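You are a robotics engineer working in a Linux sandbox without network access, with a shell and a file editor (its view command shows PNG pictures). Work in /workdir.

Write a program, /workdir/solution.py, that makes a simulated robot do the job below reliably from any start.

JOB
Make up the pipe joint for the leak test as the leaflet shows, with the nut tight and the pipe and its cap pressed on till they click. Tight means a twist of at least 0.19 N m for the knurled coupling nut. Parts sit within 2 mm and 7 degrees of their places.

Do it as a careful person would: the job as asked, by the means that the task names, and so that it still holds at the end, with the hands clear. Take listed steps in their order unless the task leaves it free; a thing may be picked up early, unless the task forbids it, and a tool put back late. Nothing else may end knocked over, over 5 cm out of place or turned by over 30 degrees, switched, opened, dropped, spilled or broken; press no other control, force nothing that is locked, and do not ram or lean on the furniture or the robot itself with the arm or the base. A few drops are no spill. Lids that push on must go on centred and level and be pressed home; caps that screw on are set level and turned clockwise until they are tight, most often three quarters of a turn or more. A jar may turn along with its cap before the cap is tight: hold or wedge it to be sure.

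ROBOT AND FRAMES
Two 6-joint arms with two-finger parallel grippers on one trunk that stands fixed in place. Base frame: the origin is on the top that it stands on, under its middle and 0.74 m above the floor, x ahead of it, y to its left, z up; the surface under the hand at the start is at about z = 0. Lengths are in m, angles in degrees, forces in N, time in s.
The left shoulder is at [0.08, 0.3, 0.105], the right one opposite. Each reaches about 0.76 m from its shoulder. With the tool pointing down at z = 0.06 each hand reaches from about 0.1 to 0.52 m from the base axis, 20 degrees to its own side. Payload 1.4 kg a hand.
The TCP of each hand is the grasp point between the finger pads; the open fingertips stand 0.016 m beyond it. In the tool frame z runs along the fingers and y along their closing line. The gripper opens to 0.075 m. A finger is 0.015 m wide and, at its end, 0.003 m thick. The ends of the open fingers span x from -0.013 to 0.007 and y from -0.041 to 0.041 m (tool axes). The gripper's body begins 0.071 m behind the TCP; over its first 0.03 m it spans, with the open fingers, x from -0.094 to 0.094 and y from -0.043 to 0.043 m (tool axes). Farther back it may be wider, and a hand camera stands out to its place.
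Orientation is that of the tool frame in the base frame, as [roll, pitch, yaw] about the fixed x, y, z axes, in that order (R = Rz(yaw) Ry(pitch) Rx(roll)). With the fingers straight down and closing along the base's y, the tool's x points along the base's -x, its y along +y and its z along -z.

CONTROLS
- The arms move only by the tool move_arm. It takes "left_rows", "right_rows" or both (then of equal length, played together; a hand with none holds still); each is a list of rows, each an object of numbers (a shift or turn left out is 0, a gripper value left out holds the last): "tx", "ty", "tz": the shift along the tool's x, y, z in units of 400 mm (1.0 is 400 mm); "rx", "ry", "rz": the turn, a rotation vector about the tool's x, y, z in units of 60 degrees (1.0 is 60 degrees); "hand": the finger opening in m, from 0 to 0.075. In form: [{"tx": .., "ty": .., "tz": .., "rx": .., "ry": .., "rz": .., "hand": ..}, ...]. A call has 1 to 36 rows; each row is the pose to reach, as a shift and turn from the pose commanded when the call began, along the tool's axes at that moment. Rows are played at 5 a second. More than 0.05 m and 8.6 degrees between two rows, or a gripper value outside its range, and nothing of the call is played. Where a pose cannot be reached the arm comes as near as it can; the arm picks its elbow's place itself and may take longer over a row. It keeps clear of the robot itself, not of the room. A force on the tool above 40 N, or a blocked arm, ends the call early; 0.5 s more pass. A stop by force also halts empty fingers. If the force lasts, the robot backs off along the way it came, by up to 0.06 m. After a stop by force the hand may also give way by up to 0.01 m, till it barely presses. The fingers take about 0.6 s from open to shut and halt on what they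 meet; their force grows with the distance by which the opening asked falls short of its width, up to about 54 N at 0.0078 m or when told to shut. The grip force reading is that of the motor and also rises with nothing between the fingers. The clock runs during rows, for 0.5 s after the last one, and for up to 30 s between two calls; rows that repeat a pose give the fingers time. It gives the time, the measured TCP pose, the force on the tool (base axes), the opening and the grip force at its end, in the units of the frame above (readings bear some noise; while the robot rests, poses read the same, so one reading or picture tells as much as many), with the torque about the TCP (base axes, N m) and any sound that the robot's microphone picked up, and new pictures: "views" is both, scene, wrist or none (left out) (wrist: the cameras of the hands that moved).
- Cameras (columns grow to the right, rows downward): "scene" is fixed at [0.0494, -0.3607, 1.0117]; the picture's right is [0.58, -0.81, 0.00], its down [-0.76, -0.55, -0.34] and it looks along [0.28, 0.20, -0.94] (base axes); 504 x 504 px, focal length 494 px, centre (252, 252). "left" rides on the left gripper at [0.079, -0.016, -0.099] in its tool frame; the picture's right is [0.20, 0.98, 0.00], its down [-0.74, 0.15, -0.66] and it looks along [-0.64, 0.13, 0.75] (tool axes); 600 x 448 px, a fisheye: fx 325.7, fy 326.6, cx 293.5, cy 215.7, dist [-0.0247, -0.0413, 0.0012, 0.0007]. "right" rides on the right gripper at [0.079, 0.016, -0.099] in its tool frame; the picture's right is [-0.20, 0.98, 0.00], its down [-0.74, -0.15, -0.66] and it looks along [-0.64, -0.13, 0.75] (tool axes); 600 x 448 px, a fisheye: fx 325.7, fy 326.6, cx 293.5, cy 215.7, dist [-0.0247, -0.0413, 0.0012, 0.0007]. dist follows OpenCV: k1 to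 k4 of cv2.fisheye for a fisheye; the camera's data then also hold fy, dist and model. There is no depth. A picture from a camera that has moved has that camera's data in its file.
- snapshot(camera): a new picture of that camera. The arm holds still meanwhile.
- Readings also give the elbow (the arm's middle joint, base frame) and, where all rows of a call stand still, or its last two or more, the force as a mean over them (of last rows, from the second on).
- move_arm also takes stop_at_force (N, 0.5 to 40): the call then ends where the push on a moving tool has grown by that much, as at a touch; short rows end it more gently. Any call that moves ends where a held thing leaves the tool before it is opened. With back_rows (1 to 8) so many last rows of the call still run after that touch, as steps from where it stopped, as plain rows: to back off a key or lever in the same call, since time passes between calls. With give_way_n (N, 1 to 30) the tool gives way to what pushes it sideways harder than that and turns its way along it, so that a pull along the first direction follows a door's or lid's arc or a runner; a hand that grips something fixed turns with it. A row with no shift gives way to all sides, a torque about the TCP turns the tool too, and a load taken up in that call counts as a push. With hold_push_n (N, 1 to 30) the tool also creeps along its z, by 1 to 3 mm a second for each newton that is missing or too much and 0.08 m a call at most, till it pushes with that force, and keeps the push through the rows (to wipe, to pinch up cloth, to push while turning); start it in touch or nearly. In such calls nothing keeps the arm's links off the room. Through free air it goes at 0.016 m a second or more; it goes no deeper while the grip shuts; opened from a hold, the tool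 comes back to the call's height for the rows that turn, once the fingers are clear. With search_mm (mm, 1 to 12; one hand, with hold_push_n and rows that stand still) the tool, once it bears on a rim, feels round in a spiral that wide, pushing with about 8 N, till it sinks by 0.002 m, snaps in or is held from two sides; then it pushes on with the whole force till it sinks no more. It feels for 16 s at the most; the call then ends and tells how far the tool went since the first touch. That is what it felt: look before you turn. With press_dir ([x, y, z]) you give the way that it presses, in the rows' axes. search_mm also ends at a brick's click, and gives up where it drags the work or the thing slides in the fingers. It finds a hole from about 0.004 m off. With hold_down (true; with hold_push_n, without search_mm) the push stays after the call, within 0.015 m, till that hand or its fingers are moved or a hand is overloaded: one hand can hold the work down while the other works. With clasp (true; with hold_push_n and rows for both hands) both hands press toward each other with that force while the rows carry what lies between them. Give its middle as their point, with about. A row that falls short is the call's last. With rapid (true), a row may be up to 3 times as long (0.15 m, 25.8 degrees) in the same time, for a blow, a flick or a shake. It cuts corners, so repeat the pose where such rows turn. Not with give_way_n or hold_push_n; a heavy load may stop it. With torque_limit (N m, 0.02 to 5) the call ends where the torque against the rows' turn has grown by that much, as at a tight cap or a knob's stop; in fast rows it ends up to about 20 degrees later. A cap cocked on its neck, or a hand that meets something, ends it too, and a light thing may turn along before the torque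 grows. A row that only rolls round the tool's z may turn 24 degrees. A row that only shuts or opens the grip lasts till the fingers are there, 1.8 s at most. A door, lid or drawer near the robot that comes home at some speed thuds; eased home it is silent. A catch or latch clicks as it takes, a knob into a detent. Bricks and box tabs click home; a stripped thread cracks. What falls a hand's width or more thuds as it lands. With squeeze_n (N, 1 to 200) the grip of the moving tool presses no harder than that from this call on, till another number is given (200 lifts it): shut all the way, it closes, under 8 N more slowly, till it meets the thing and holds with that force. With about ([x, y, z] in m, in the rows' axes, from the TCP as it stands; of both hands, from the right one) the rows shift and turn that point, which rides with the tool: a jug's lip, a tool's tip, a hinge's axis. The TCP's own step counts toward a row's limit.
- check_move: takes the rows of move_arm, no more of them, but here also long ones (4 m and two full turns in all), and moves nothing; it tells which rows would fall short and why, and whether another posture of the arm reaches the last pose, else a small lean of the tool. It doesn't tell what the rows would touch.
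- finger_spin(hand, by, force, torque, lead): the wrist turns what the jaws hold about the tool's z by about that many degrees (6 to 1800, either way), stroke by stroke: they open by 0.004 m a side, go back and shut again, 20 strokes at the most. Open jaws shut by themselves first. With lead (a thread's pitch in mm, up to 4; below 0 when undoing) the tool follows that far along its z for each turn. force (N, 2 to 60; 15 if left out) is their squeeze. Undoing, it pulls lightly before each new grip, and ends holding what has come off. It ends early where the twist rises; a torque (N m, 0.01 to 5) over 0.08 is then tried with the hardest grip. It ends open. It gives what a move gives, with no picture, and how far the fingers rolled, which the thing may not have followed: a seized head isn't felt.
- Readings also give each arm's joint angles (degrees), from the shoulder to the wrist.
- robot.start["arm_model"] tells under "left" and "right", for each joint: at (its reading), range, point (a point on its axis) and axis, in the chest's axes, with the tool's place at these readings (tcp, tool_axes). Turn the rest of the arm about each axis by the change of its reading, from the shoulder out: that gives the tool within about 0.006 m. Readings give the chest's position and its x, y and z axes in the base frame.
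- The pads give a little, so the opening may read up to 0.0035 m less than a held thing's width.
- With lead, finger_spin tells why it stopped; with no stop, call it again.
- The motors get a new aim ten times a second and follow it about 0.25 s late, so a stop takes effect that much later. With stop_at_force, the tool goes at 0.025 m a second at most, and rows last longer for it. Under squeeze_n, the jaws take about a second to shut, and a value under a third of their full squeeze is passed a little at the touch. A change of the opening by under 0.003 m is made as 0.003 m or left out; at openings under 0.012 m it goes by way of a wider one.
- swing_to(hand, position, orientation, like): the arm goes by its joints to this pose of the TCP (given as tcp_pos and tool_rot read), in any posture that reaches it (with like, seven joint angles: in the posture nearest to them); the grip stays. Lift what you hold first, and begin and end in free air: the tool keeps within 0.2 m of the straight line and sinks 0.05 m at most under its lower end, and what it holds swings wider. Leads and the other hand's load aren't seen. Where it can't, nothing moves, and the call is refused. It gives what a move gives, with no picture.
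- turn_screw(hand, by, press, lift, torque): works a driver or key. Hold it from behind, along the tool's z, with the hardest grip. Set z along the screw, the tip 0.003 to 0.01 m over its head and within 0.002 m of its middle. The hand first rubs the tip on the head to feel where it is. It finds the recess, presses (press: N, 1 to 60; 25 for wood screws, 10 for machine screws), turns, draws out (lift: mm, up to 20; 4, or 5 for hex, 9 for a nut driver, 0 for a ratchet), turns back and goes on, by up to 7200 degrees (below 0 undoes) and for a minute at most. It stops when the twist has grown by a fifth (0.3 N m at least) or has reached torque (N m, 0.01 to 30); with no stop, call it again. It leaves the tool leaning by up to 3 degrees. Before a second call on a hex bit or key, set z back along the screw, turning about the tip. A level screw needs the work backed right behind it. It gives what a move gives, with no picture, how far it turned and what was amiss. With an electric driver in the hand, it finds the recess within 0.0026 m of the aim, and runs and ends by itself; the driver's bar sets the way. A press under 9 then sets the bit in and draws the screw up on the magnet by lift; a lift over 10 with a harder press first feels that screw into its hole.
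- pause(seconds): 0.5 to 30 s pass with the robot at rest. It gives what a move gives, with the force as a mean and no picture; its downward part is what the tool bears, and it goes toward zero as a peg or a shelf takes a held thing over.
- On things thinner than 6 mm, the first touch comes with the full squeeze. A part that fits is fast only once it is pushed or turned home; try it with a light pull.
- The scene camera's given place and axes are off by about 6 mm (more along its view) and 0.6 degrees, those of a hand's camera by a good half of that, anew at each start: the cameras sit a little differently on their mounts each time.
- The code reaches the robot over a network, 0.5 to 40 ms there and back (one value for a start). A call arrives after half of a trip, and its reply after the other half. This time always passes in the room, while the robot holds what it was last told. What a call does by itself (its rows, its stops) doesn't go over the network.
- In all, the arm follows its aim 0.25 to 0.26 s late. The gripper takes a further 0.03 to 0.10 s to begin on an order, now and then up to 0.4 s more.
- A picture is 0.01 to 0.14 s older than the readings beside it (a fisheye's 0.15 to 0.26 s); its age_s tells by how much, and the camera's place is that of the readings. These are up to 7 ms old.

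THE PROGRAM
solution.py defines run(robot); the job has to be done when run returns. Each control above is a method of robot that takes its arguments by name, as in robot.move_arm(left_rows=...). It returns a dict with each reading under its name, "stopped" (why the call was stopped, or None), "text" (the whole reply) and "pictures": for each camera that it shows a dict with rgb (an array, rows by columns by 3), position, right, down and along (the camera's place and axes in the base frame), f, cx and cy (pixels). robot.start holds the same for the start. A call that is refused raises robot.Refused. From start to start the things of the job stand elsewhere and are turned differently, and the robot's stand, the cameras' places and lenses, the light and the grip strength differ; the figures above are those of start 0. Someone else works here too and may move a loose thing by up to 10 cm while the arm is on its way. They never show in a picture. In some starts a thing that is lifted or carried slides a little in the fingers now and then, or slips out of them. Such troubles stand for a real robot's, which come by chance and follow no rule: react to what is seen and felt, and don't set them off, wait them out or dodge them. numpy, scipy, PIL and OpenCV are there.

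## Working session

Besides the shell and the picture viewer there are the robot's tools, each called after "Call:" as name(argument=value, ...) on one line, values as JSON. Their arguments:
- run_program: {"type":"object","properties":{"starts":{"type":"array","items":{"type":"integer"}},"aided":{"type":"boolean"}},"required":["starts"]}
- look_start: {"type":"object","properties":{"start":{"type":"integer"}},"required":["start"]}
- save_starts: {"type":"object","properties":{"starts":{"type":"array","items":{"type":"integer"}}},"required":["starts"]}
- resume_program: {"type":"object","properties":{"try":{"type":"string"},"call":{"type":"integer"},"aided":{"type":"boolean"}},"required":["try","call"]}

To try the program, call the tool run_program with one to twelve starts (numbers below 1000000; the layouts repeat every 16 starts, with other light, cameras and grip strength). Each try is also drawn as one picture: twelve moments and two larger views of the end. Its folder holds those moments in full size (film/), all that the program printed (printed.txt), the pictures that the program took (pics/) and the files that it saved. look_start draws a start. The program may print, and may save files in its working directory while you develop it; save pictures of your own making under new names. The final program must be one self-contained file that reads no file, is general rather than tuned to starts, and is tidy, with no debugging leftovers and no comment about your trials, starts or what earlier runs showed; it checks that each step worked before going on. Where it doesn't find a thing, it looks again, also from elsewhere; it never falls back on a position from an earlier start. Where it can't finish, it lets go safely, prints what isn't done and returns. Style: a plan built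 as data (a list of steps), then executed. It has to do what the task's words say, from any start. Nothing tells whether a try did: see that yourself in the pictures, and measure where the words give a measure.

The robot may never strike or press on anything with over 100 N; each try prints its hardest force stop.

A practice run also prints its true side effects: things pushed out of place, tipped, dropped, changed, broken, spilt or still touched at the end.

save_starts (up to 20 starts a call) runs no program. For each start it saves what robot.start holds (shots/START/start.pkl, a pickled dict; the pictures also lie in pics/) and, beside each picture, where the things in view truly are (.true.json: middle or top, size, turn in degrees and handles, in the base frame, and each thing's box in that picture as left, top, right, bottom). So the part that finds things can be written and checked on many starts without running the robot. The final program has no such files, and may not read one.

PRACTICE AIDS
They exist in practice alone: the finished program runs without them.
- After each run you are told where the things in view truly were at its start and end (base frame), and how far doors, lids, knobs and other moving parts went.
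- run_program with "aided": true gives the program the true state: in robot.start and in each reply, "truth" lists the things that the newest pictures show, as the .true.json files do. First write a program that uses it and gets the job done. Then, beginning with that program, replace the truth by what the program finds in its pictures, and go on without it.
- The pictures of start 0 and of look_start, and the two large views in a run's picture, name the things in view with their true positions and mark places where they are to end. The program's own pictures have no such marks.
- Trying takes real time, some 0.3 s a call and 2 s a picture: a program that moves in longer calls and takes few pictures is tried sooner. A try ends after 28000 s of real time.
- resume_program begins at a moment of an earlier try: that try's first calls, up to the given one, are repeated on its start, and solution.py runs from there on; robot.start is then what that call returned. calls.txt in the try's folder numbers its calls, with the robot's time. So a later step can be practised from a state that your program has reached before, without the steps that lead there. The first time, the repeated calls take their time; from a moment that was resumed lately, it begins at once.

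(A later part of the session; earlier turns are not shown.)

```bash
cd /workdir/src; cat c_vision.py d_belief.py
```

```text
# ---------------------------------------------------------------- pictures

class Thing:
    """A shape at a pose: in the base frame, or in the tool frame while it is held.

    It was expected at its first pose, give or take doubt (six standard deviations, in the frame about).
    """

    def __init__(self, kind, pose, doubt=spread(0.001, 0.001, 0.001), held=False, about=None):
        self.kind, self.shape, self.held = kind, SHAPES[kind], held
        self.pose = self.expected = pose
        about = about or Pose(pose.p)
        self.firmness = twice(about.R.T) @ lever(about.p - pose.p) / np.asarray(doubt)[:, None]
        self.match = self.support = 0.0

    def at(self, pose):
        return Thing(self.kind, pose)

    def may_hide(self, other, eye):
        if isinstance(self.shape, (Plate, Fingertips)):
            return False
        middles = [t.pose(t.shape.height / 2 * UP) - eye for t in (self, other)]
        sizes = [np.hypot(t.shape.radius, t.shape.height / 2) for t in (self, other)] / np.linalg.norm(middles, axis=1)
        return angle_between(*middles) * DEG < np.arcsin(np.minimum(sizes, 1)).sum()

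    def hides(self, points, eye):
        back = self.pose.inv()
        return self.shape.hides(back(points), back(eye))


class View:
    """One picture, its lens and the pose of its camera (x right, y down, z along the view)."""

    def __init__(self, picture):
        self.rgb = np.asarray(picture["rgb"])
        self.pose = Pose(picture["position"], from_axes([picture["right"], picture["down"], picture["along"]]))
        self.focal = np.array([picture["f"], picture.get("fy", picture["f"])], float)
        self.centre = np.array([picture["cx"], picture["cy"]], float)
        self.dist = np.array(picture["dist"], float) if picture.get("model") == "fisheye" else None
        self.size = np.array(self.rgb.shape[1::-1])
        v, u = np.indices(self.rgb.shape[:2])
        self.rim = (np.hypot(u - self.centre[0], v - self.centre[1]) > 285).astype(np.uint8)
        self.hand, self.blind = np.zeros_like(self.rim), self.rim
        self.maps, self._gradients = self._channel_maps(), {}

    def _channel_maps(self):
        """The picture, white-balanced and levelled on its bright greys, in each colour channel."""
        rgb = self.rgb.astype(np.float32)
        sample = rgb[::4, ::4].reshape(-1, 3)
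        sample = sample[sample.max(1) < 250]
        level = sample.mean(1)
        white = np.median(sample[level >= np.percentile(level, 65)], 0)
        self.colour = (rgb / white * (white.mean() / max(white.mean(), 150.0))).astype(np.float32)
        return np.stack([self.colour ** g @ w for w, g in zip(CHANNELS, GAMMAS)], -1)

    def _bend(self, theta):
        t2, k = theta * theta, self.dist
        return 1 + t2 * (k[0] + t2 * (k[1] + t2 * (k[2] + t2 * k[3])))

    def pixels(self, local):
        if self.dist is None:
            return local[..., :2] / np.maximum(local[..., 2:], 1e-6) * self.focal + self.centre
        r = np.maximum(np.hypot(local[..., 0], local[..., 1]), 1e-12)
        theta = np.minimum(np.arctan2(r, local[..., 2]), 1.4)
        return local[..., :2] * (theta * self._bend(theta) / r)[..., None] * self.focal + self.centre

    def project(self, points):
        return self.pixels((np.asarray(points, float) - self.pose.p) @ self.pose.R)

    def rays(self, uv):
        m = (np.asarray(uv, float) - self.centre) / self.focal
        if self.dist is None:
            return unit(np.concatenate([m, np.ones_like(m[..., :1])], -1)) @ self.pose.R.T
        d = np.maximum(np.linalg.norm(m, axis=-1, keepdims=True), 1e-12)
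        theta = d
        for _ in range(10):
            theta = np.minimum(d / self._bend(theta), 1.4)
        return np.concatenate([m * np.sin(theta) / d, np.cos(theta)], -1) @ self.pose.R.T

    def on_level(self, uv, z):
        rays = self.rays(uv)
        return self.pose.p + rays * (z - self.pose.p[2]) / np.minimum(rays[..., 2:], -1e-3)

    def blind_to_hand(self, opening, mount):
        """Marks the pixels that the gripper covers."""
        self.hand = np.zeros_like(self.rim)
        for side in (-1, 1):
            for hull in FINGER_HULLS:
                corners = (hull + [0, opening / 2, 0]) * [1, side, 1]
                pixels = np.round(self.pixels(mount.inv()(corners))).astype(np.int32)
                cv2.fillConvexPoly(self.hand, cv2.convexHull(pixels), 1)
        self.hand[int(self.centre[1]) + 120:] = 1
        self.hand = cv2.dilate(self.hand, np.ones((13, 13), np.uint8))
        self.blind = self.rim | self.hand

    def shows(self, uv, margin=3):
        inside = ((uv >= margin) & (uv <= self.size - 1 - margin)).all(-1)
        at = np.clip(np.round(uv), 0, self.size - 1).astype(int)
        return inside & (self.blind[at[..., 1], at[..., 0]] == 0)

    def read(self, uv, channel):
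        """Interpolated values at uv (points, samples, 2), each point in its own channel."""
        x = np.clip(uv[..., 0], 0, self.size[0] - 1.001)
        y = np.clip(uv[..., 1], 0, self.size[1] - 1.001)
        i, j = x.astype(int), y.astype(int)
        x, y, c, m = x - i, y - j, channel[:, None], self.maps
        upper, lower = (m[row, i, c] * (1 - x) + m[row, i + 1, c] * x for row in (j, j + 1))
        return upper * (1 - y) + lower * y

    def tone(self, pose, radius, height):
        """The brightness of the darker part of a circle about a pose's axis."""
        uv = self.project(pose(circle(radius, height, 48)))
        uv = np.round(uv[self.shows(uv)]).astype(int)
        return float(np.percentile(self.colour[uv[:, 1], uv[:, 0]].mean(1), 30)) if len(uv) else 1.0

    def outline(self, thing, others=(), spacing_px=3.0):
        """The edges of a thing that the camera can see, their pixels and their inward normals."""
        eye = self.pose.p
        spacing = spacing_px * np.linalg.norm(thing.pose.p - eye) / self.focal[0]
        edges = thing.shape.edges(thing.pose.inv()(eye), spacing).placed(thing.pose)
        uv = self.project(edges.point)
        keep = self.shows(uv)
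        edges, uv = edges[keep], uv[keep]
        along = unit(self.project(edges.point + 1e-4 * edges.along) - uv)
        normal = np.c_[-along[:, 1], along[:, 0]]
        normal *= np.sign(((self.project(edges.point + 1e-4 * edges.inward) - uv) * normal).sum(1))[:, None]
        keep = np.ones(len(uv), bool)
        for other in others:
            if other is not thing and len(uv) and other.may_hide(thing, eye):
                keep &= ~other.hides(edges.point + 0.3 * MM * unit(eye - edges.point), eye)
        return edges[keep], uv[keep], normal[keep]

    def slopes(self, edges, uv, normal, reach):
        """How steeply each point's channel rises along its normal, pooled with its neighbours on the curve."""
        offsets = np.arange(-reach - 2, reach + 2.01, 0.5)
        line = uv[:, None] + offsets[:, None] * normal[:, None]
        side = np.c_[-normal[:, 1], normal[:, 0]][:, None]
        values = sum(self.read(line + k * side, edges.channel) for k in (-1, 0, 1)) / 3
        slope = 2 * ndimage.gaussian_filter1d(values, 1.6, axis=1, order=1, mode="nearest")
        gamma = GAMMAS[edges.channel]
        light = self.read(line[:, ::2], np.full(len(uv), LIGHT)).mean(1) ** (1 / GAMMAS[LIGHT])
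        slope *= self.shows(line, 1) / (gamma * np.maximum(light, 0.15) ** (gamma - 1))[:, None]
        joined = ((np.diff(edges.curve) == 0) & (np.linalg.norm(np.diff(uv, axis=0), axis=1) < 15))[:, None]
        pooled, count = slope.copy(), np.ones((len(uv), 1))
        pooled[1:] += 0.6 * joined * slope[:-1]
        pooled[:-1] += 0.6 * joined * slope[1:]
        count[1:] += 0.6 * joined
        count[:-1] += 0.6 * joined
        return offsets[3:-3], (pooled / count)[:, 3:-3]

    def find_edges(self, edges, uv, normal, reach):
        """For each point, how far along its normal the real edge lies, and how well that shows (0 to 1)."""
        offsets, slope = self.slopes(edges, uv, normal, reach)
        left, mid, right = slope[:, :-2], slope[:, 1:-1], slope[:, 2:]
        peaks = np.where((mid >= left) & (mid > right) & (mid > 0), mid, 0)
        best = np.argmax(peaks * np.exp(-0.5 * (offsets[1:-1] / (0.7 * reach)) ** 2), 1)
        rows = np.arange(len(uv))
        a, b, c = left[rows, best], mid[rows, best], right[rows, best]
        shift = offsets[1:-1][best] + 0.25 * np.clip((a - c) / np.minimum(a - 2 * b + c, -1e-9), -1, 1)
        return shift, np.clip((peaks[rows, best] - 0.003) / 0.02, 0, 1)

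    def shift_rates(self, points, normal):
        """Pixels along the normal for each metre that a point moves along x, y and z."""
        uv = self.project(points)
        return np.stack([((self.project(points + 1e-5 * e) - uv) * normal).sum(1) / 1e-5 for e in np.eye(3)], 1)

    def sight(self, thing, others, reach, held=False):
        """Measures a thing against its edges: (pose in the camera's frame, firmness, firmness times the shift seen).

        Sets the thing's match (the share of its visible outline that lies on an edge) and support (in points).
        """
        self.blind = self.rim if held else self.rim | self.hand
        edges, uv, normal = self.outline(thing, others)
        thing.match = thing.support = 0.0
        if len(uv) < 10:
            return None
        shift, weight = self.find_edges(edges, uv, normal, reach)
        rates = self.shift_rates(edges.point, normal)
        J = np.c_[rates @ self.pose.R, np.cross(edges.point - thing.pose.p, rates) @ self.pose.R]
        curves, index = np.unique(edges.curve, return_inverse=True)
        member = np.eye(len(curves))[index]
        scale = np.linalg.norm(rates, axis=1) @ member / member.sum(0)
        bias = np.hypot(0.2, scale * np.where(curves >= PLATE_CURVES, 0.35 * MM, 0.1 * MM))
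        J = np.c_[J, member]
        loose = reach / scale.mean() * np.r_[np.ones(3), np.full(3, 1 / max(thing.shape.radius, thing.shape.height))]
        prior = np.diag(np.r_[loose, bias] ** -2.0)
        step = np.zeros(J.shape[1])
        for _ in range(4):
            w = weight / (1 + ((shift - J @ step) / (reach / 3)) ** 2) / (0.35 * reach) ** 2
            H, g = J.T @ (J * w[:, None]), J.T @ (w * shift)
            step = np.linalg.solve(H + prior, g)
        thing.support = float((np.minimum(2 * weight, 1) * (np.abs(shift) < 1.2)).sum())
        thing.match = thing.support / len(uv)
        gain = np.linalg.solve((H + prior)[6:, 6:], np.c_[H[6:, :6], g[6:]])
        values, vectors = np.linalg.eigh(H[:6, :6] - H[:6, 6:] @ gain[:, :6])
        root = np.sqrt(np.maximum(values, 1e-6))
        target = vectors.T @ (g[:6] - H[:6, 6:] @ gain[:, 6]) / root * (values > 1e-3)
        return self.pose.inv() @ thing.pose, root[:, None] * vectors.T, target

    def gradients(self, blur):
        """Each channel's slope along the columns and rows, blurred and taken against the light there."""
        if blur not in self._gradients:
            maps = cv2.GaussianBlur(self.maps, (0, 0), blur)
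            light = np.maximum(maps[..., LIGHT:LIGHT + 1], 1e-6) ** (1 / GAMMAS[LIGHT])
            shown = (1 - (self.rim | self.hand))[..., None]
            level = GAMMAS * np.maximum(light, 0.15) ** (GAMMAS - 1) / (blur * shown + 1e-9)
            self._gradients[blur] = [np.gradient(maps, axis=axis) / level for axis in (1, 0)]
        return self._gradients[blur]

    def scan(self, kind, middle, radius, height, stances, blur, others, count=4):
        """Of all stances within radius of middle, the poses whose outlines follow the picture's edges best."""
        self.blind = self.rim | self.hand
        along_u, along_v = self.gradients(blur)
        cell, found = 0.04, []
        cells = cell * np.arange(-np.ceil(radius / cell - 0.5), np.ceil(radius / cell - 0.5) + 0.5)
        for x, y in ((x, y) for x in cells for y in cells if np.hypot(x, y) < radius + 0.7 * cell):
            place = np.array([middle[0] + x, middle[1] + y, height])
            distance = np.linalg.norm(place - self.pose.p)
            if distance > SIGHT or not self.shows(self.project(place), -40):
                continue
            steps = np.linspace(-cell / 2, cell / 2, int(cell * self.focal[0] / distance / blur) + 2)
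            shifts = np.stack(np.meshgrid(steps, steps), -1).reshape(-1, 2)
            for pose in (stance.shifted(place) for stance in stances):
                edges, uv, normal = self.outline(Thing(kind, pose), others, 2 + 2 * blur)
                if len(uv) < 8:
                    continue
                rates = np.stack([(self.project(edges.point + MM * e) - uv) / MM for e in np.eye(3)[:2]])
                at = np.clip(np.round(uv + np.tensordot(shifts, rates, 1)), 0, self.size - 1).astype(int)
                where = at[..., 1], at[..., 0], edges.channel
                slope = along_u[where] * normal[:, 0] + along_v[where] * normal[:, 1]
                score = np.clip(slope / CONTRAST[edges.channel], -0.5, 1).sum(1) / (len(uv) + 12)
                found.append((score.max(), pose.shifted(np.r_[shifts[score.argmax()], 0])))
        best = []
        for _, pose in sorted(found, key=lambda f: -f[0]):
            if len(best) < count and all(np.linalg.norm(pose.minus(b) * np.repeat([1, 0.03], 3)) > 0.008 for b in best):
                best.append(pose)
        return best

    def dark_plate(self, plate, middle, radius):
        """The pose near middle at which a plate best covers what is dark, with light table around it."""
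        self.blind = self.rim | self.hand
        cell = 0.005
        steps = cell * np.arange(-round(radius / cell), round(radius / cell) + 1)
        ground = np.stack(np.meshgrid(steps + middle[0], steps + middle[1], plate.height), -1)[:, :, 0]
        uv = self.project(ground)
        at = np.clip(np.round(uv), 0, self.size - 1).astype(int)
        light = cv2.blur(self.colour.mean(2), (3, 3))[at[..., 1], at[..., 0]]
        shown = self.shows(uv) & (np.linalg.norm(ground - self.pose.p, axis=-1) < SIGHT)
        dark = shown * np.clip((0.78 - light / np.percentile(np.r_[light[shown], 1], 70)) / 0.08, -1, 1)
        patch = np.stack(np.meshgrid(*[cell * np.arange(-32, 33)] * 2), -1)
        scores = []
        for R in (turn(yaw * DEG * UP) for yaw in range(0, 180, 4)):
            outside = (np.abs(patch @ R[:2, :2]) - plate.half).max(-1)
            kernel = (outside < 0) - 2.0 * ((outside > 0) & (outside < 0.025))
            score = cv2.filter2D(dark, -1, kernel, borderType=cv2.BORDER_CONSTANT)
            scores.append((score.max(), Pose(ground.reshape(-1, 3)[score.argmax()] * [1, 1, 0], R)))
        return max(scores, key=lambda entry: entry[0])[1]

    def refine(self, thing, reaches, others=()):
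        """Draws one thing onto the edges with the camera held fixed."""
        for reach in reaches:
            sighting = self.sight(thing, others, reach, thing.held)
            if sighting is None:
                return
            A = np.vstack([sighting[1] @ twice(self.pose.R.T), thing.firmness])
            b = np.r_[sighting[2], thing.firmness @ thing.expected.minus(thing.pose)]
            thing.pose = thing.pose.moved(np.linalg.lstsq(A, b, rcond=None)[0])


# ---------------------------------------------------------------- where the hand and the things truly are

JOINTS = [0, 1, 3, 4, 5, 6]
# With its elbow straighter than this, the arm sways.
LEAST_BEND = 48 * DEG
# What lies between the readings and the truth: each joint's offset, its sag under gravity (per N m)
# and its play; the base's shift and lean; the camera's shift and turn on its mount.
ERROR_MEAN = np.r_[np.zeros(6), np.array([0, 0.1, 0.07, 0.4, 0.2, 0]) * DEG,
                   np.array([-0.15, -0.06, -0.06, -0.08, -0.08, -0.08]) * DEG,
                   np.array([0, 0, -5]) * MM, np.array([0, -0.8, 0]) * DEG, np.zeros(6)]
ERROR_DOUBT = np.r_[np.array([0.001, 1.2, 1.2, 4, 3, 4]) * DEG, np.array([0.001, 0.1, 0.1, 0.4, 0.3, 0.001]) * DEG,
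                    np.full(6, 0.12 * DEG), spread(0.001, 5, 0.5), spread(3, 3, 0.35, 0.35)]
ERRORS = len(ERROR_MEAN)
SLACK = spread(0.5, 0.5, 0.15, 0.15)


class Chain:
    """The arm's six joints as its model gives them."""

    def __init__(self, model, chest):
        self.at, self.range = (np.radians(model[key])[JOINTS] for key in ("at", "range"))
        self.range[2, 0] = LEAST_BEND
        self.points = np.array(model["point"])[JOINTS] + chest
        self.axes = unit(np.array(model["axis"])[JOINTS])
        self.tool = Pose(np.array(model["tcp"]) + chest, from_axes(model["tool_axes"]))

    def frames(self, q):
        """A point on each joint's axis, the axes, and the tool."""
        link, points, axes = Pose(), [], []
        for point, axis, angle in zip(self.points, self.axes, q - self.at):
            points.append(link(point))
            axes.append(link.R @ axis)
            link = link @ hinge(point, axis * angle)
        return np.array(points), np.array(axes), link @ self.tool

    def solve(self, goal, q, margin=2 * DEG):
        """Joint angles near q that put the tool at goal, and by how much (m) they miss; the turn gives way first."""
        weight = np.r_[1, 1, 1, 0.02, 0.02, 0.02]
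        low, high = self.range[:, 0] + margin, self.range[:, 1] - margin
        for _ in range(30):
            points, axes, tool = self.frames(q)
            miss = goal.minus(tool)
            rates, free = joint_rates(points, axes, tool.p) * weight[:, None], np.ones(6, bool)
            for _ in range(2):
                used = rates * free
                step = np.linalg.solve(used.T @ used + 1e-6 * np.eye(6), used.T @ (weight * miss))
                free &= ~((q <= low) & (step < 0) | (q >= high) & (step > 0))
            before, q = q, np.clip(q + step / max(1, np.abs(step).max() / 0.3), low, high)
            if np.abs(q - before).max() < 2e-5:
                break
        return q, float(np.linalg.norm(miss * [1, 1, 1, 0.15, 0.15, 0.15]))


def joint_rates(points, axes, at):
    return np.hstack([np.cross(axes, at - points), axes]).T


class Posture:
    """The arm at joint angles q, with the tool as it is read and the side of its play that each joint leans on."""

    def __init__(self, chain, q, lean, tool=None):
        self.q, self.lean = q, lean
        self.points, self.axes, modelled = chain.frames(q)
        self.tool = tool or modelled
        p = self.points
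        centres = np.array([p[0], (p[1] + p[2]) / 2, (p[2] + p[3]) / 2, p[4], p[5], modelled([-0.04, 0, -0.09])])
        weights = -9.81 * np.array([0, 1.5, 1.0, 0.45, 0.4, 0.6])[:, None] * UP
        gravity = [np.cross(centres[i:] - p[i], weights[i:]).sum(0) @ self.axes[i] for i in range(6)]
        self.bends = np.hstack([np.eye(6), np.diag(gravity), np.diag(lean)])

    def error(self, errors):
        """Takes the tool as it is read to where it truly is."""
        total = Pose(errors[18:21], turn(errors[21:24]))
        for point, axis, angle in zip(self.points, self.axes, self.bends @ errors[:18]):
            total = total @ hinge(point, axis * angle)
        return total


class Shot:
    """What one picture told: for each thing, its pose in the camera's frame and how firmly that is known."""

    def __init__(self, posture, slack_doubt):
        self.posture, self.slack_doubt = posture, slack_doubt
        self.slack = np.zeros(6)
        self.sightings = {}


class Belief:
    """A least-squares fit of the arm's errors and the things' poses to all pictures so far."""

    def __init__(self, mount):
        self.given_mount = mount
        self.errors = ERROR_MEAN.copy()
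        self.shots, self.things, self.slot = [], [], {}

    @property
    def mount(self):
        return self.given_mount.moved(self.errors[24:])

    def tool_of(self, shot):
        return (shot.posture.error(self.errors) @ shot.posture.tool).moved(shot.slack)

    def _terms(self, shot, robust):
        """The shot's rows of the fit: the columns they use, their rates (slack last) and their misses."""
        tool, posture = self.tool_of(shot), shot.posture
        camera = tool @ self.mount
        rates = np.zeros((6, ERRORS + 6))
        rates[:, :18] = joint_rates(posture.points, posture.axes, posture.tool(self.mount.p)) @ posture.bends
        rates[:, 18:24] = lever(camera.p)
        rates[:, 24:ERRORS] = twice(tool.R)
        rates[:, ERRORS:] = lever(camera.p - tool.p)
        in_hand = np.zeros_like(rates)
        in_hand[:, 24:ERRORS] = np.eye(6)
        things = [thing for thing in shot.sightings if thing in self.slot]
        A, b = np.zeros((6 * len(things) + 6, ERRORS + 6 * len(things) + 6)), []
        for k, thing in enumerate(things):
            seen, firmness, target = shot.sightings[thing]
            eye, eye_rates = (self.mount, in_hand) if thing.held else (camera, rates)
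            miss = target - firmness @ (eye.inv() @ thing.pose).minus(seen)
            weight = (1 + miss @ miss / 16) ** -0.5 if robust else 1
            own = weight * firmness @ twice(eye.R.T)
            through_eye = -own @ lever(thing.pose.p - eye.p) @ eye_rates
            rows = slice(6 * k, 6 * k + 6)
            A[rows, :ERRORS], A[rows, -6:] = through_eye[:, :ERRORS], through_eye[:, ERRORS:]
            A[rows, ERRORS + 6 * k:ERRORS + 6 * k + 6] = own
            b.append(weight * miss)
        A[-6:, -6:] = np.diag(1 / shot.slack_doubt)
        columns = np.concatenate([np.arange(ERRORS)] + [self.slot[thing] + np.arange(6) for thing in things])
        return columns, A, np.concatenate(b + [-shot.slack / shot.slack_doubt])

    def _add(self, H, g, shot, robust):
        """Adds the shot to the normal equations with its slack eliminated; returns how to get that back."""
        columns, A, b = self._terms(shot, robust)
        N, n = A.T @ A, A.T @ b
        gain = np.linalg.solve(N[-6:, -6:], np.c_[N[-6:, :-6], n[-6:]])
        H[np.ix_(columns, columns)] += N[:-6, :-6] - N[:-6, -6:] @ gain[:, :-1]
        g[columns] += n[:-6] - N[:-6, -6:] @ gain[:, -1]
        return lambda step: gain[:, -1] - gain[:, :-1] @ step[columns]

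    def _past(self):
        self.slot = {thing: ERRORS + 6 * k for k, thing in enumerate(self.things)}
        size = ERRORS + 6 * len(self.things)
        H, g = np.zeros((size, size)), np.zeros(size)
        H[:ERRORS, :ERRORS] = np.diag(ERROR_DOUBT ** -2.0)
        g[:ERRORS] = (ERROR_MEAN - self.errors) / ERROR_DOUBT ** 2
        for thing, i in self.slot.items():
            block = thing.firmness.T @ thing.firmness
            H[i:i + 6, i:i + 6] = block
            g[i:i + 6] = block @ thing.expected.minus(thing.pose)
        return H, g, [(shot, self._add(H, g, shot, True)) for shot in self.shots]

    def _step(self, step):
        self.errors = self.errors + step[:ERRORS]
        for thing, i in self.slot.items():
            thing.pose = thing.pose.moved(step[i:i + 6])

    def settle(self, rounds=1):
        for _ in range(rounds):
            H, g, slacks = self._past()
            step = np.linalg.solve(H, g)
            self._step(step)
            for shot, slack_step in slacks:
                shot.slack = shot.slack + slack_step(step)

    def in_view(self, shot, view, things):
        """Sets the view's camera, and returns a stand-in for each thing at its place in the base frame."""
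        tool = self.tool_of(shot)
        view.pose = tool @ self.mount
        return {thing: thing.at(tool @ thing.pose if thing.held else thing.pose) for thing in things}

    def fit(self, shot, view, things, reaches, hiding=()):
        """Draws the things' outlines onto the picture's edges, seeking these over ever fewer pixels."""
        if shot in self.shots:
            self.shots.remove(shot)
        self.things += [thing for thing in things if thing not in self.things]
        past, pull, _ = self._past()
        for reach in reaches:
            placed = self.in_view(shot, view, list(things) + list(hiding))
            shot.sightings = {}
            for thing in things:
                own_reach = min(reach, 3) if thing.held else reach
                sighting = view.sight(placed[thing], placed.values(), own_reach, thing.held)
                thing.match, thing.support = placed[thing].match, placed[thing].support
                if sighting and (reach > 3 or thing.match > 0.3):
                    shot.sightings[thing] = sighting
            H, g = past.copy(), pull.copy()
            slack_step = self._add(H, g, shot, False)
            step = np.linalg.solve(H, g)
            pull = pull - past @ step
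            self._step(step)
            shot.slack = shot.slack + slack_step(step)
        self.shots.append(shot)
        self.settle()
        self.in_view(shot, view, ())
```

```bash
cd /workdir/src; cat e_hand.py f_scene.py
```

```text
# ---------------------------------------------------------------- moving the hand

WIDE = 0.075
ROW_SHIFT, ROW_TURN = 0.4, 60 * DEG
# How far each joint trails its command against friction.
FRICTION = np.array([0.25, 0.3, 0.4, 0.4, 0.35, 0.3]) * DEG
# The most that one move adds to the reckoned lag of the tool behind its command.
LAG_STEP = spread(1, 1, 0.4, 0.4)
STIFFNESS = np.array([80.0, 80, 80, 10, 10, 10])


class Trouble(Exception):
    """A step that did not work."""


def facing(heading, tilt):
    """The tool's turn with the fingers down, leaning outward by tilt along a heading (degrees)."""
    return turn(heading * DEG * UP) @ turn([0, -tilt * DEG, 0]) @ np.diag([-1.0, 1, -1])


def bend(force):
    """How far the tool is bent up beyond what the readings tell, when it bears down with that force."""
    return 0.8 * MM * np.clip(force / 8, 0, 3) ** 2


def between(a, b, step, turn_step=6 * DEG):
    """Poses in even steps from a (left out) to b."""
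    change = b.minus(a)
    count = int(max(1, np.ceil(np.linalg.norm(change[:3]) / step), np.ceil(np.linalg.norm(change[3:]) / turn_step)))
    return [a.moved(change * k / count) for k in range(1, count + 1)]


class Hand:
    """The right hand, moved in true base coordinates."""

    def __init__(self, robot):
        self.robot = robot
        self.chain = Chain(robot.start["arm_model"]["right"], np.array(robot.start["chest position"]))
        self.q, self.lean, self.lag, self.sounds = None, np.zeros(6), np.zeros(6), ""
        self.note(robot.start)
        self.command = self.read
        self.belief = Belief(self.read.inv() @ View(robot.start["pictures"]["right"]).pose)

    def note(self, reply):
        q = np.radians(reply["right_joint angles"])[JOINTS]
        if self.q is not None:
            self.lean = np.clip(self.lean + (q - self.q) / (0.25 * DEG), -1, 1)
        self.q = q
        rotation = Rotation.from_euler("xyz", reply["right_tool_rot"], degrees=True)
        self.read = Pose(reply["right_tcp_pos"], rotation.as_matrix())
        self.force, self.torque = np.array(reply["right_ft_force"]), np.array(reply["right_ft_torque"])
        self.opening, self.squeeze = reply["right_opening"], reply["right_gripper_force"]
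        text = reply.get("text", "")
        self.fell_short = re.search(r"out of reach.*?row (\d+)", text)
        self.stopped = bool(reply.get("stopped") or self.fell_short)
        self.sounds += " ".join(line for line in text.splitlines() if line.startswith("heard"))

    def call(self, control, **arguments):
        self.note(getattr(self.robot, control)(**arguments))

    def error(self, posture):
        """Takes a read pose to the true one; near the last picture, also by what only that picture showed."""
        error = posture.error(self.belief.errors)
        if not self.belief.shots:
            return error
        last = self.belief.shots[-1]
        nearness = np.exp(-np.sum((posture.tool.minus(last.posture.tool) / np.repeat([0.08, 0.35], 3)) ** 2))
        return (error @ posture.tool).moved(nearness * last.slack) @ posture.tool.inv()

    @property
    def tool(self):
        return self.error(Posture(self.chain, self.q, self.lean, self.read)) @ self.read

    def reading_at(self, goal, q=None, margin=2 * DEG):
        """What the pose will read with the tool truly at goal, the joint angles there, and how far they miss."""
        q = self.q if q is None else q
        read, miss = goal, 0.0
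        for _ in range(3):
            read = self.error(Posture(self.chain, q, self.lean, read)).inv() @ goal
            q, miss = self.chain.solve(read, q, margin)
        return read, q, miss

    def heading_of(self, place):
        return float(np.degrees(np.arctan2(*(place - self.chain.points[0])[1::-1])))

    def play(self, poses, opening=None, **options):
        """Commands a run of read poses, one to a row."""
        poses = [pose for a, b in zip([self.command] + poses, poses) for pose in between(a, b, 0.045, 8.2 * DEG)]
        for first in range(0, len(poses), 36):
            rows, batch = [], poses[first:first + 36]
            for pose in batch:
                local = self.command.inv() @ pose
                values = np.r_[local.p / ROW_SHIFT, rotvec(local.R) / ROW_TURN]
                rows.append(dict(zip(("tx", "ty", "tz", "rx", "ry", "rz"), values.tolist())))
                if opening is not None:
                    rows[-1]["hand"] = float(np.clip(opening, 0, WIDE))
            self.call("move_arm", right_rows=rows, **options)
            if self.stopped:
                pressing = self.fell_short and self.force[2] > 5
                self.command = batch[int(self.fell_short[1]) - 1] if pressing else self.read
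                break
            self.command = batch[-1]

    def path(self, goals, step, force=0.0):
        """Read poses along straight lines through true poses, each as near as the joints allow."""
        poses, q, corner = [], self.q, self.command
        for goal in goals:
            rest = self.reading_at(goal, q)[0].shifted((bend(self.force[2]) - bend(force)) * UP)
            line = between(corner, self.loaded(rest, force), step)
            corner = line[-1]
            for pose in line:
                q, miss = self.chain.solve(pose, q)
                poses.append(pose if miss < 0.1 * MM else self.chain.frames(q)[2])
        return poses, q

    def move(self, *goals, step=0.035, rest=1, **options):
        """Goes in straight lines through true poses, and rests for so many rows at the last."""
        poses, _ = self.path(goals, step)
        self.play(poses + poses[-1:] * rest, **options)

    def ease(self, *goals, step=0.003, shake=3.0, steady=(0, 0, 0.01), free=True, force=0.0, **options):
        """Like move, but shakes the joints out of their friction on the way, about a steady point of the tool."""
        poses, q = self.path(goals, step, force)
        points, axes, tool = self.chain.frames(q)
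        patterns = FRICTION * (1 - 2 * np.indices([2] * 6).reshape(6, -1).T)[:32]
        quietest = patterns[np.linalg.norm(patterns @ joint_rates(points, axes, tool(steady))[:3].T, axis=1).argmin()]
        twitch = shake * joint_rates(points, axes, tool.p) @ quietest
        sizes = np.r_[np.ones(len(poses)), 1, 0.8, 0.65, 0.5, 0.35, 0.2, 0, 0]
        sizes[-2::-2] *= -1
        poses += poses[-1:] * 8
        self.play([pose.moved(twitch * size - self.lag * (force == 0)) for pose, size in zip(poses, sizes)], **options)
        if free and not self.stopped and self.force[2] < 2.5:
            change = np.clip(0.4 * (self.read.minus(self.command) - self.lag), -LAG_STEP, LAG_STEP)
            self.lag = np.clip(self.lag + change, -6 * LAG_STEP, 6 * LAG_STEP)

    def loaded(self, rest, force):
        """The command under which the tool stays at the read pose rest and bears down with that force."""
        q, _ = self.chain.solve(rest, self.q, 0)
        points, axes, tool = self.chain.frames(q)
        return self.chain.frames(q - force * joint_rates(points, axes, tool.p)[2] / STIFFNESS)[2] if force else rest

    def grip(self, opening, rows=4, **options):
        self.play([self.command] * rows, opening, **options)

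    def holds(self, width):
        return self.opening > width - 0.007

    @property
    def wide(self):
        return bool(self.opening > WIDE - MM)

    @property
    def clicked(self):
        return "snap" in self.sounds or "click" in self.sounds

    def shot(self):
        """A picture from where the hand comes to rest, and a Shot to hold what it shows."""
        for _ in range(8):
            before = self.read
            self.call("pause", seconds=0.5)
            if np.linalg.norm(self.read.minus(before) * [1, 1, 1, 0.1, 0.1, 0.1]) < 0.5 * MM:
                break
        view = View(self.robot.snapshot(camera="right")["pictures"]["right"])
        posture = Posture(self.chain, self.q, self.lean, view.pose @ self.belief.given_mount.inv())
        shot = Shot(posture, SLACK * (1 + bend(self.force[2]) / MM))
        shot.slack[2] = bend(self.force[2])
        view.blind_to_hand(self.opening, self.belief.mount)
        self.belief.in_view(shot, view, ())
        return shot, view


# ---------------------------------------------------------------- finding the things

REACHES = (12, 8, 5, 3, 2, 2)
RING_SEATS = np.array([[x, y, 0] for x in (-40, 40) for y in (-45, 45)]) * MM
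PIPE_MARK = 0.0707
LEAST_MATCH = {"stand": 0.55, "thrust ring": 0.45}
# The slants (degrees) at which a part may come to rest after a fall.
FALLEN = {"pipe": (90,), "thrust ring": (90,), "grip ring": (90, 180), "nut": (90, 180), "liner": (90, 180),
          "cap": (90, 140), "seal": (30,)}
# From this slant on, a part is taken to lean on something.
LEANING = 10
# The leaflet leans back behind the stand: how far behind its foot is at the least, and how far it spreads sideways.
LEAFLET_FOOT, LEAFLET_SPREAD = 0.125, 0.26


class Scene:
    """The things by name, kept in step with the pictures."""

    def __init__(self, hand):
        self.hand, self.belief = hand, hand.belief
        self.things = {}
        self.fingertips = []
        self.shot = self.view = None

    def __getitem__(self, name):
        return self.things[name]

    def __contains__(self, name):
        return name in self.things

    def put(self, name, thing):
        self.drop(name)
        self.things[name] = thing
        return thing

    def drop(self, name):
        """Forgets where a thing is; what earlier pictures of it tell about the arm is kept."""
        thing = self.things.pop(name, None)
        if thing in self.belief.things and sum(thing in shot.sightings for shot in self.belief.shots) < 2:
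            self.belief.things.remove(thing)

    def loosen(self, names, doubt):
        for name in names:
            if name in self and not self[name].held:
                self.put(name, Thing(self[name].kind, self[name].pose, doubt))

    def look(self, held=False):
        """Takes a picture and fits the things to it; a held thing only if asked to."""
        self.shot, self.view = self.hand.shot()
        if self.hand.wide and not self.fingertips:
            self.find_fingertips()
        self.refit(REACHES, held)

    def find_fingertips(self):
        """Seeks the open fingertips in the last picture; they tell how the camera truly sits on the hand."""
        tool = self.belief.tool_of(self.shot)
        trials = [Thing("fingertips", tool @ Pose(np.array(shift) * MM), spread(6, 6, 0.35, 0.35), held=True)
                  for shift in product((-8, -3, 3, 8), repeat=3)]
        for trial in trials:
            self.view.refine(trial, (9, 6, 4, 3, 2, 2))
        best = max(trials, key=lambda trial: trial.match)
        if best.match > 0.87:
            self.belief.errors[24:27] -= (tool.inv() @ best.pose).p
            self.fingertips = [Thing("fingertips", Pose(), held=True)]

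    def refit(self, reaches, held=False):
        things = [thing for thing in self.things.values() if held or not thing.held]
        hiding = [thing for thing in self.things.values() if thing not in things]
        self.belief.fit(self.shot, self.view, things + self.fingertips * self.hand.wide, reaches, hiding)

    def sees(self, name):
        """Whether the last picture shows the thing where it is thought to be."""
        return name in self and self[name].match > 0.45 and self[name].support > 15

    def posts(self, but=None):
        """What stands about, as rows of x, y, radius and top."""
        rows = []
        for name, thing in self.things.items():
            place = thing.pose.p
            if name == but or thing.held:
                continue
            if name == "stand":
                rows += [(*place[:2], FITTING.radius, FITTING.height), (*place[:2], 0.08, thing.shape.plate.height)]
            elif name == "ring board":
                rows += [(*seat[:2], 0.0155, 0.024) for seat in thing.pose(RING_SEATS)
                         if but not in self or np.linalg.norm((seat - self[but].pose.p)[:2]) > 0.012]
            elif isinstance(thing.shape, Turned):
                rows.append((*place[:2], thing.shape.radius, thing.shape.span(thing.pose)[1]))
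        return np.array(rows).reshape(-1, 4)

    def obstacles(self, but=None):
        """The posts, with more for the leaflet and for the arm's base."""
        x, y, _ = self["stand"].pose.p
        leaflet = [(x + LEAFLET_FOOT + 0.7 * top, y + side * LEAFLET_SPREAD, 0.025, top)
                   for top in (0.04, 0.1, 0.16, 0.22) for side in np.linspace(-0.9, 0.9, 15)]
        return np.vstack([self.posts(but), leaflet, (*self.hand.chain.points[0, :2], 0.06, 0.13)])

    def ground(self, points):
        """The height of the table, or of a plate on it, under each point."""
        heights = np.zeros(len(points))
        for thing in self.things.values():
            plate = getattr(thing.shape, "plate", thing.shape)
            if isinstance(plate, Plate):
                over = (np.abs(thing.pose.inv()(points)[:, :2]) < plate.half + 0.002).all(1)
                heights = np.maximum(heights, plate.height * over)
        return heights

    def stand_ins(self, but=None):
        placed = self.belief.in_view(self.shot, self.view, self.things.values())
        return [placed[thing] for name, thing in self.things.items() if name != but]

    def candidates(self, name, kind, middle, radius, height, doubt, stances=(Pose(),)):
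        """Fits of a shape near middle in the last picture."""
        others, rough = self.stand_ins(but=name), kind in ("stand", "fitting")
        fits = [Thing(kind, pose, doubt)
                for pose in self.view.scan(kind, middle, radius, height, stances, 4 if rough else 1.5, others)]
        for fit in fits:
            self.view.refine(fit, (14, 10, 7, 5, 3, 2, 2) if rough else (5, 3, 2, 2), others)
        return fits

    def adopt(self, name, fit, pose, doubt):
        """Takes a fit in the last picture for the thing, which is expected at about that pose."""
        thing = self.put(name, Thing(fit.kind, pose, doubt))
        self.belief.things.append(thing)
        self.shot.sightings[thing] = self.view.sight(fit, self.stand_ins(but=name), 2)
        self.belief.settle(3)
        self.refit((4, 3, 2, 2))

    def ahead(self):
        """The middle of the stretch of table that the last picture shows."""
        return self.view.on_level(self.view.centre - [0, 50], 0.0)

    def find(self, name, fallen=False):
        """Seeks a thing all over the last picture; a part that may have fallen also on its side and upside down."""
        self.drop(name)
        if name == "stand":
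            self._find_stand()
        elif name.endswith("board"):
            self._find_board(name)
        else:
            self._find_part(name, FALLEN[name] if fallen else ())
        return name in self

    def _find_stand(self):
        stances = [Pose(R=turn(yaw * DEG * UP)) for yaw in range(0, 90, 6)]
        for fitting in ranked(self.candidates("stand", "fitting", self.ahead(), 0.2, 0, spread(30, 20, 5)))[:2]:
            place = fitting.pose.p
            fits = ranked(self.candidates("stand", "stand", place, 0.01, place[2], spread(30, 20, 5, 10), stances))
            if fits and shows_well(fits[0], 60):
                return self.adopt("stand", fits[0], standing(fits[0].pose, 0), spread(100, 0.3, 0.1, 20))

    def _find_board(self, name):
        fit = Thing("board", self.view.dark_plate(SHAPES["board"], self.ahead(), 0.25), spread(30, 10, 2, 10))
        self.view.refine(fit, (14, 10, 7, 5, 3, 2, 2), self.stand_ins())
        taken = any(np.linalg.norm(thing.pose.p - fit.pose.p) < 0.13 for thing in self.things.values()
                    if thing.kind in ("board", "stand"))
        if fit.match > 0.8 and fit.support > 50 and not taken:
            self.adopt(name, fit, standing(fit.pose, 0), spread(100, 0.3, 0.1, 20))

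    def _find_part(self, name, slants):
        shape = SHAPES[name]
        fits = self.candidates(name, name, self.ahead(), 0.2, 0.012, spread(20, 6, 0.5))
        if slants:
            fits += self.candidates(name, name, self.ahead(), 0.2, 0.004, spread(20, 6, 6, 8), shape.stances(slants))
        fits += [self._leaning(fit) for fit in ranked(fits)[:3]]
        for fit in ranked(fits):
            if shows_well(fit, 25) and self._plausible(fit):
                if slant(fit.pose) < LEANING:
                    return self.adopt(name, fit, standing(fit.pose, 0.012), spread(100, 6, 0.3))
                if name == "pipe" and slant(fit.pose) > 45:
                    end_for_end = fit.pose @ Pose(shape.height * UP, np.diag([1, -1, -1]))
                    fit = fit.at(max(fit.pose, end_for_end, key=self._mark))
                resting = fit.pose.shifted((0.004 - shape.span(fit.pose)[0]) * UP)
                return self.adopt(name, fit, resting, spread(100, 6, 6, 10))

    def _leaning(self, fit):
        """A fit drawn anew with its slant left free; it has to match all the better for that."""
        free = Thing(fit.kind, fit.pose, spread(20, 6, 15, 15))
        self.view.refine(free, (5, 4, 3, 2, 2), self.stand_ins())
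        free.match -= 0.17
        return free

    def _plausible(self, fit):
        """Whether a part could truly be where it was fitted."""
        middle, low = fit.pose(fit.shape.height / 2 * UP), fit.shape.span(fit.pose)[0]
        taken = any(np.linalg.norm((other.pose.p - middle)[:2]) < fit.shape.radius + 0.008
                    for other in self.things.values() if other.kind != "board" and not other.held)
        pale = fit.kind == "thrust ring" and not self._is_black(fit.pose)
        return -0.01 < low < 0.032 and not (taken or pale or self._on_leaflet(middle))

    def _on_leaflet(self, point):
        """Whether the line of sight to a point meets the leaflet, whose drawings look like parts."""
        eye, foot = self.view.pose.p, self["stand"].pose.p + [LEAFLET_FOOT, 0, 0]
        side = np.interp(foot[0], [eye[0], point[0]], [eye[1], point[1]]) - foot[1]
        return point[0] > foot[0] and abs(side) < LEAFLET_SPREAD

    def _is_black(self, pose):
        """Whether a thrust ring's wall at that pose is much darker than the ground around it."""
        return self.view.tone(pose, 0.0168, 0.006) <= 0.38 * self.view.tone(pose, 0.035, 0)

    def _mark(self, pose):
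        """How bright a lying pipe is where its white mark would be."""
        heights = PIPE_MARK + np.linspace(-4, 4, 9)[:, None] * MM
        uv = self.view.project(pose(heights * UP) + SHAPES["pipe"].radius * UP)
        return self.view.read(uv[None], np.array([LIGHT])).max()


def standing(pose, height):
    return Pose(np.r_[pose.p[:2], height], aligning(pose.axis, UP) @ pose.R)


def ranked(fits):
    return sorted(fits, key=lambda fit: -fit.support * fit.match / (fit.support + 15))


def shows_well(thing, support):
    return thing.match > LEAST_MATCH.get(thing.kind, 0.65) and thing.support > support
```

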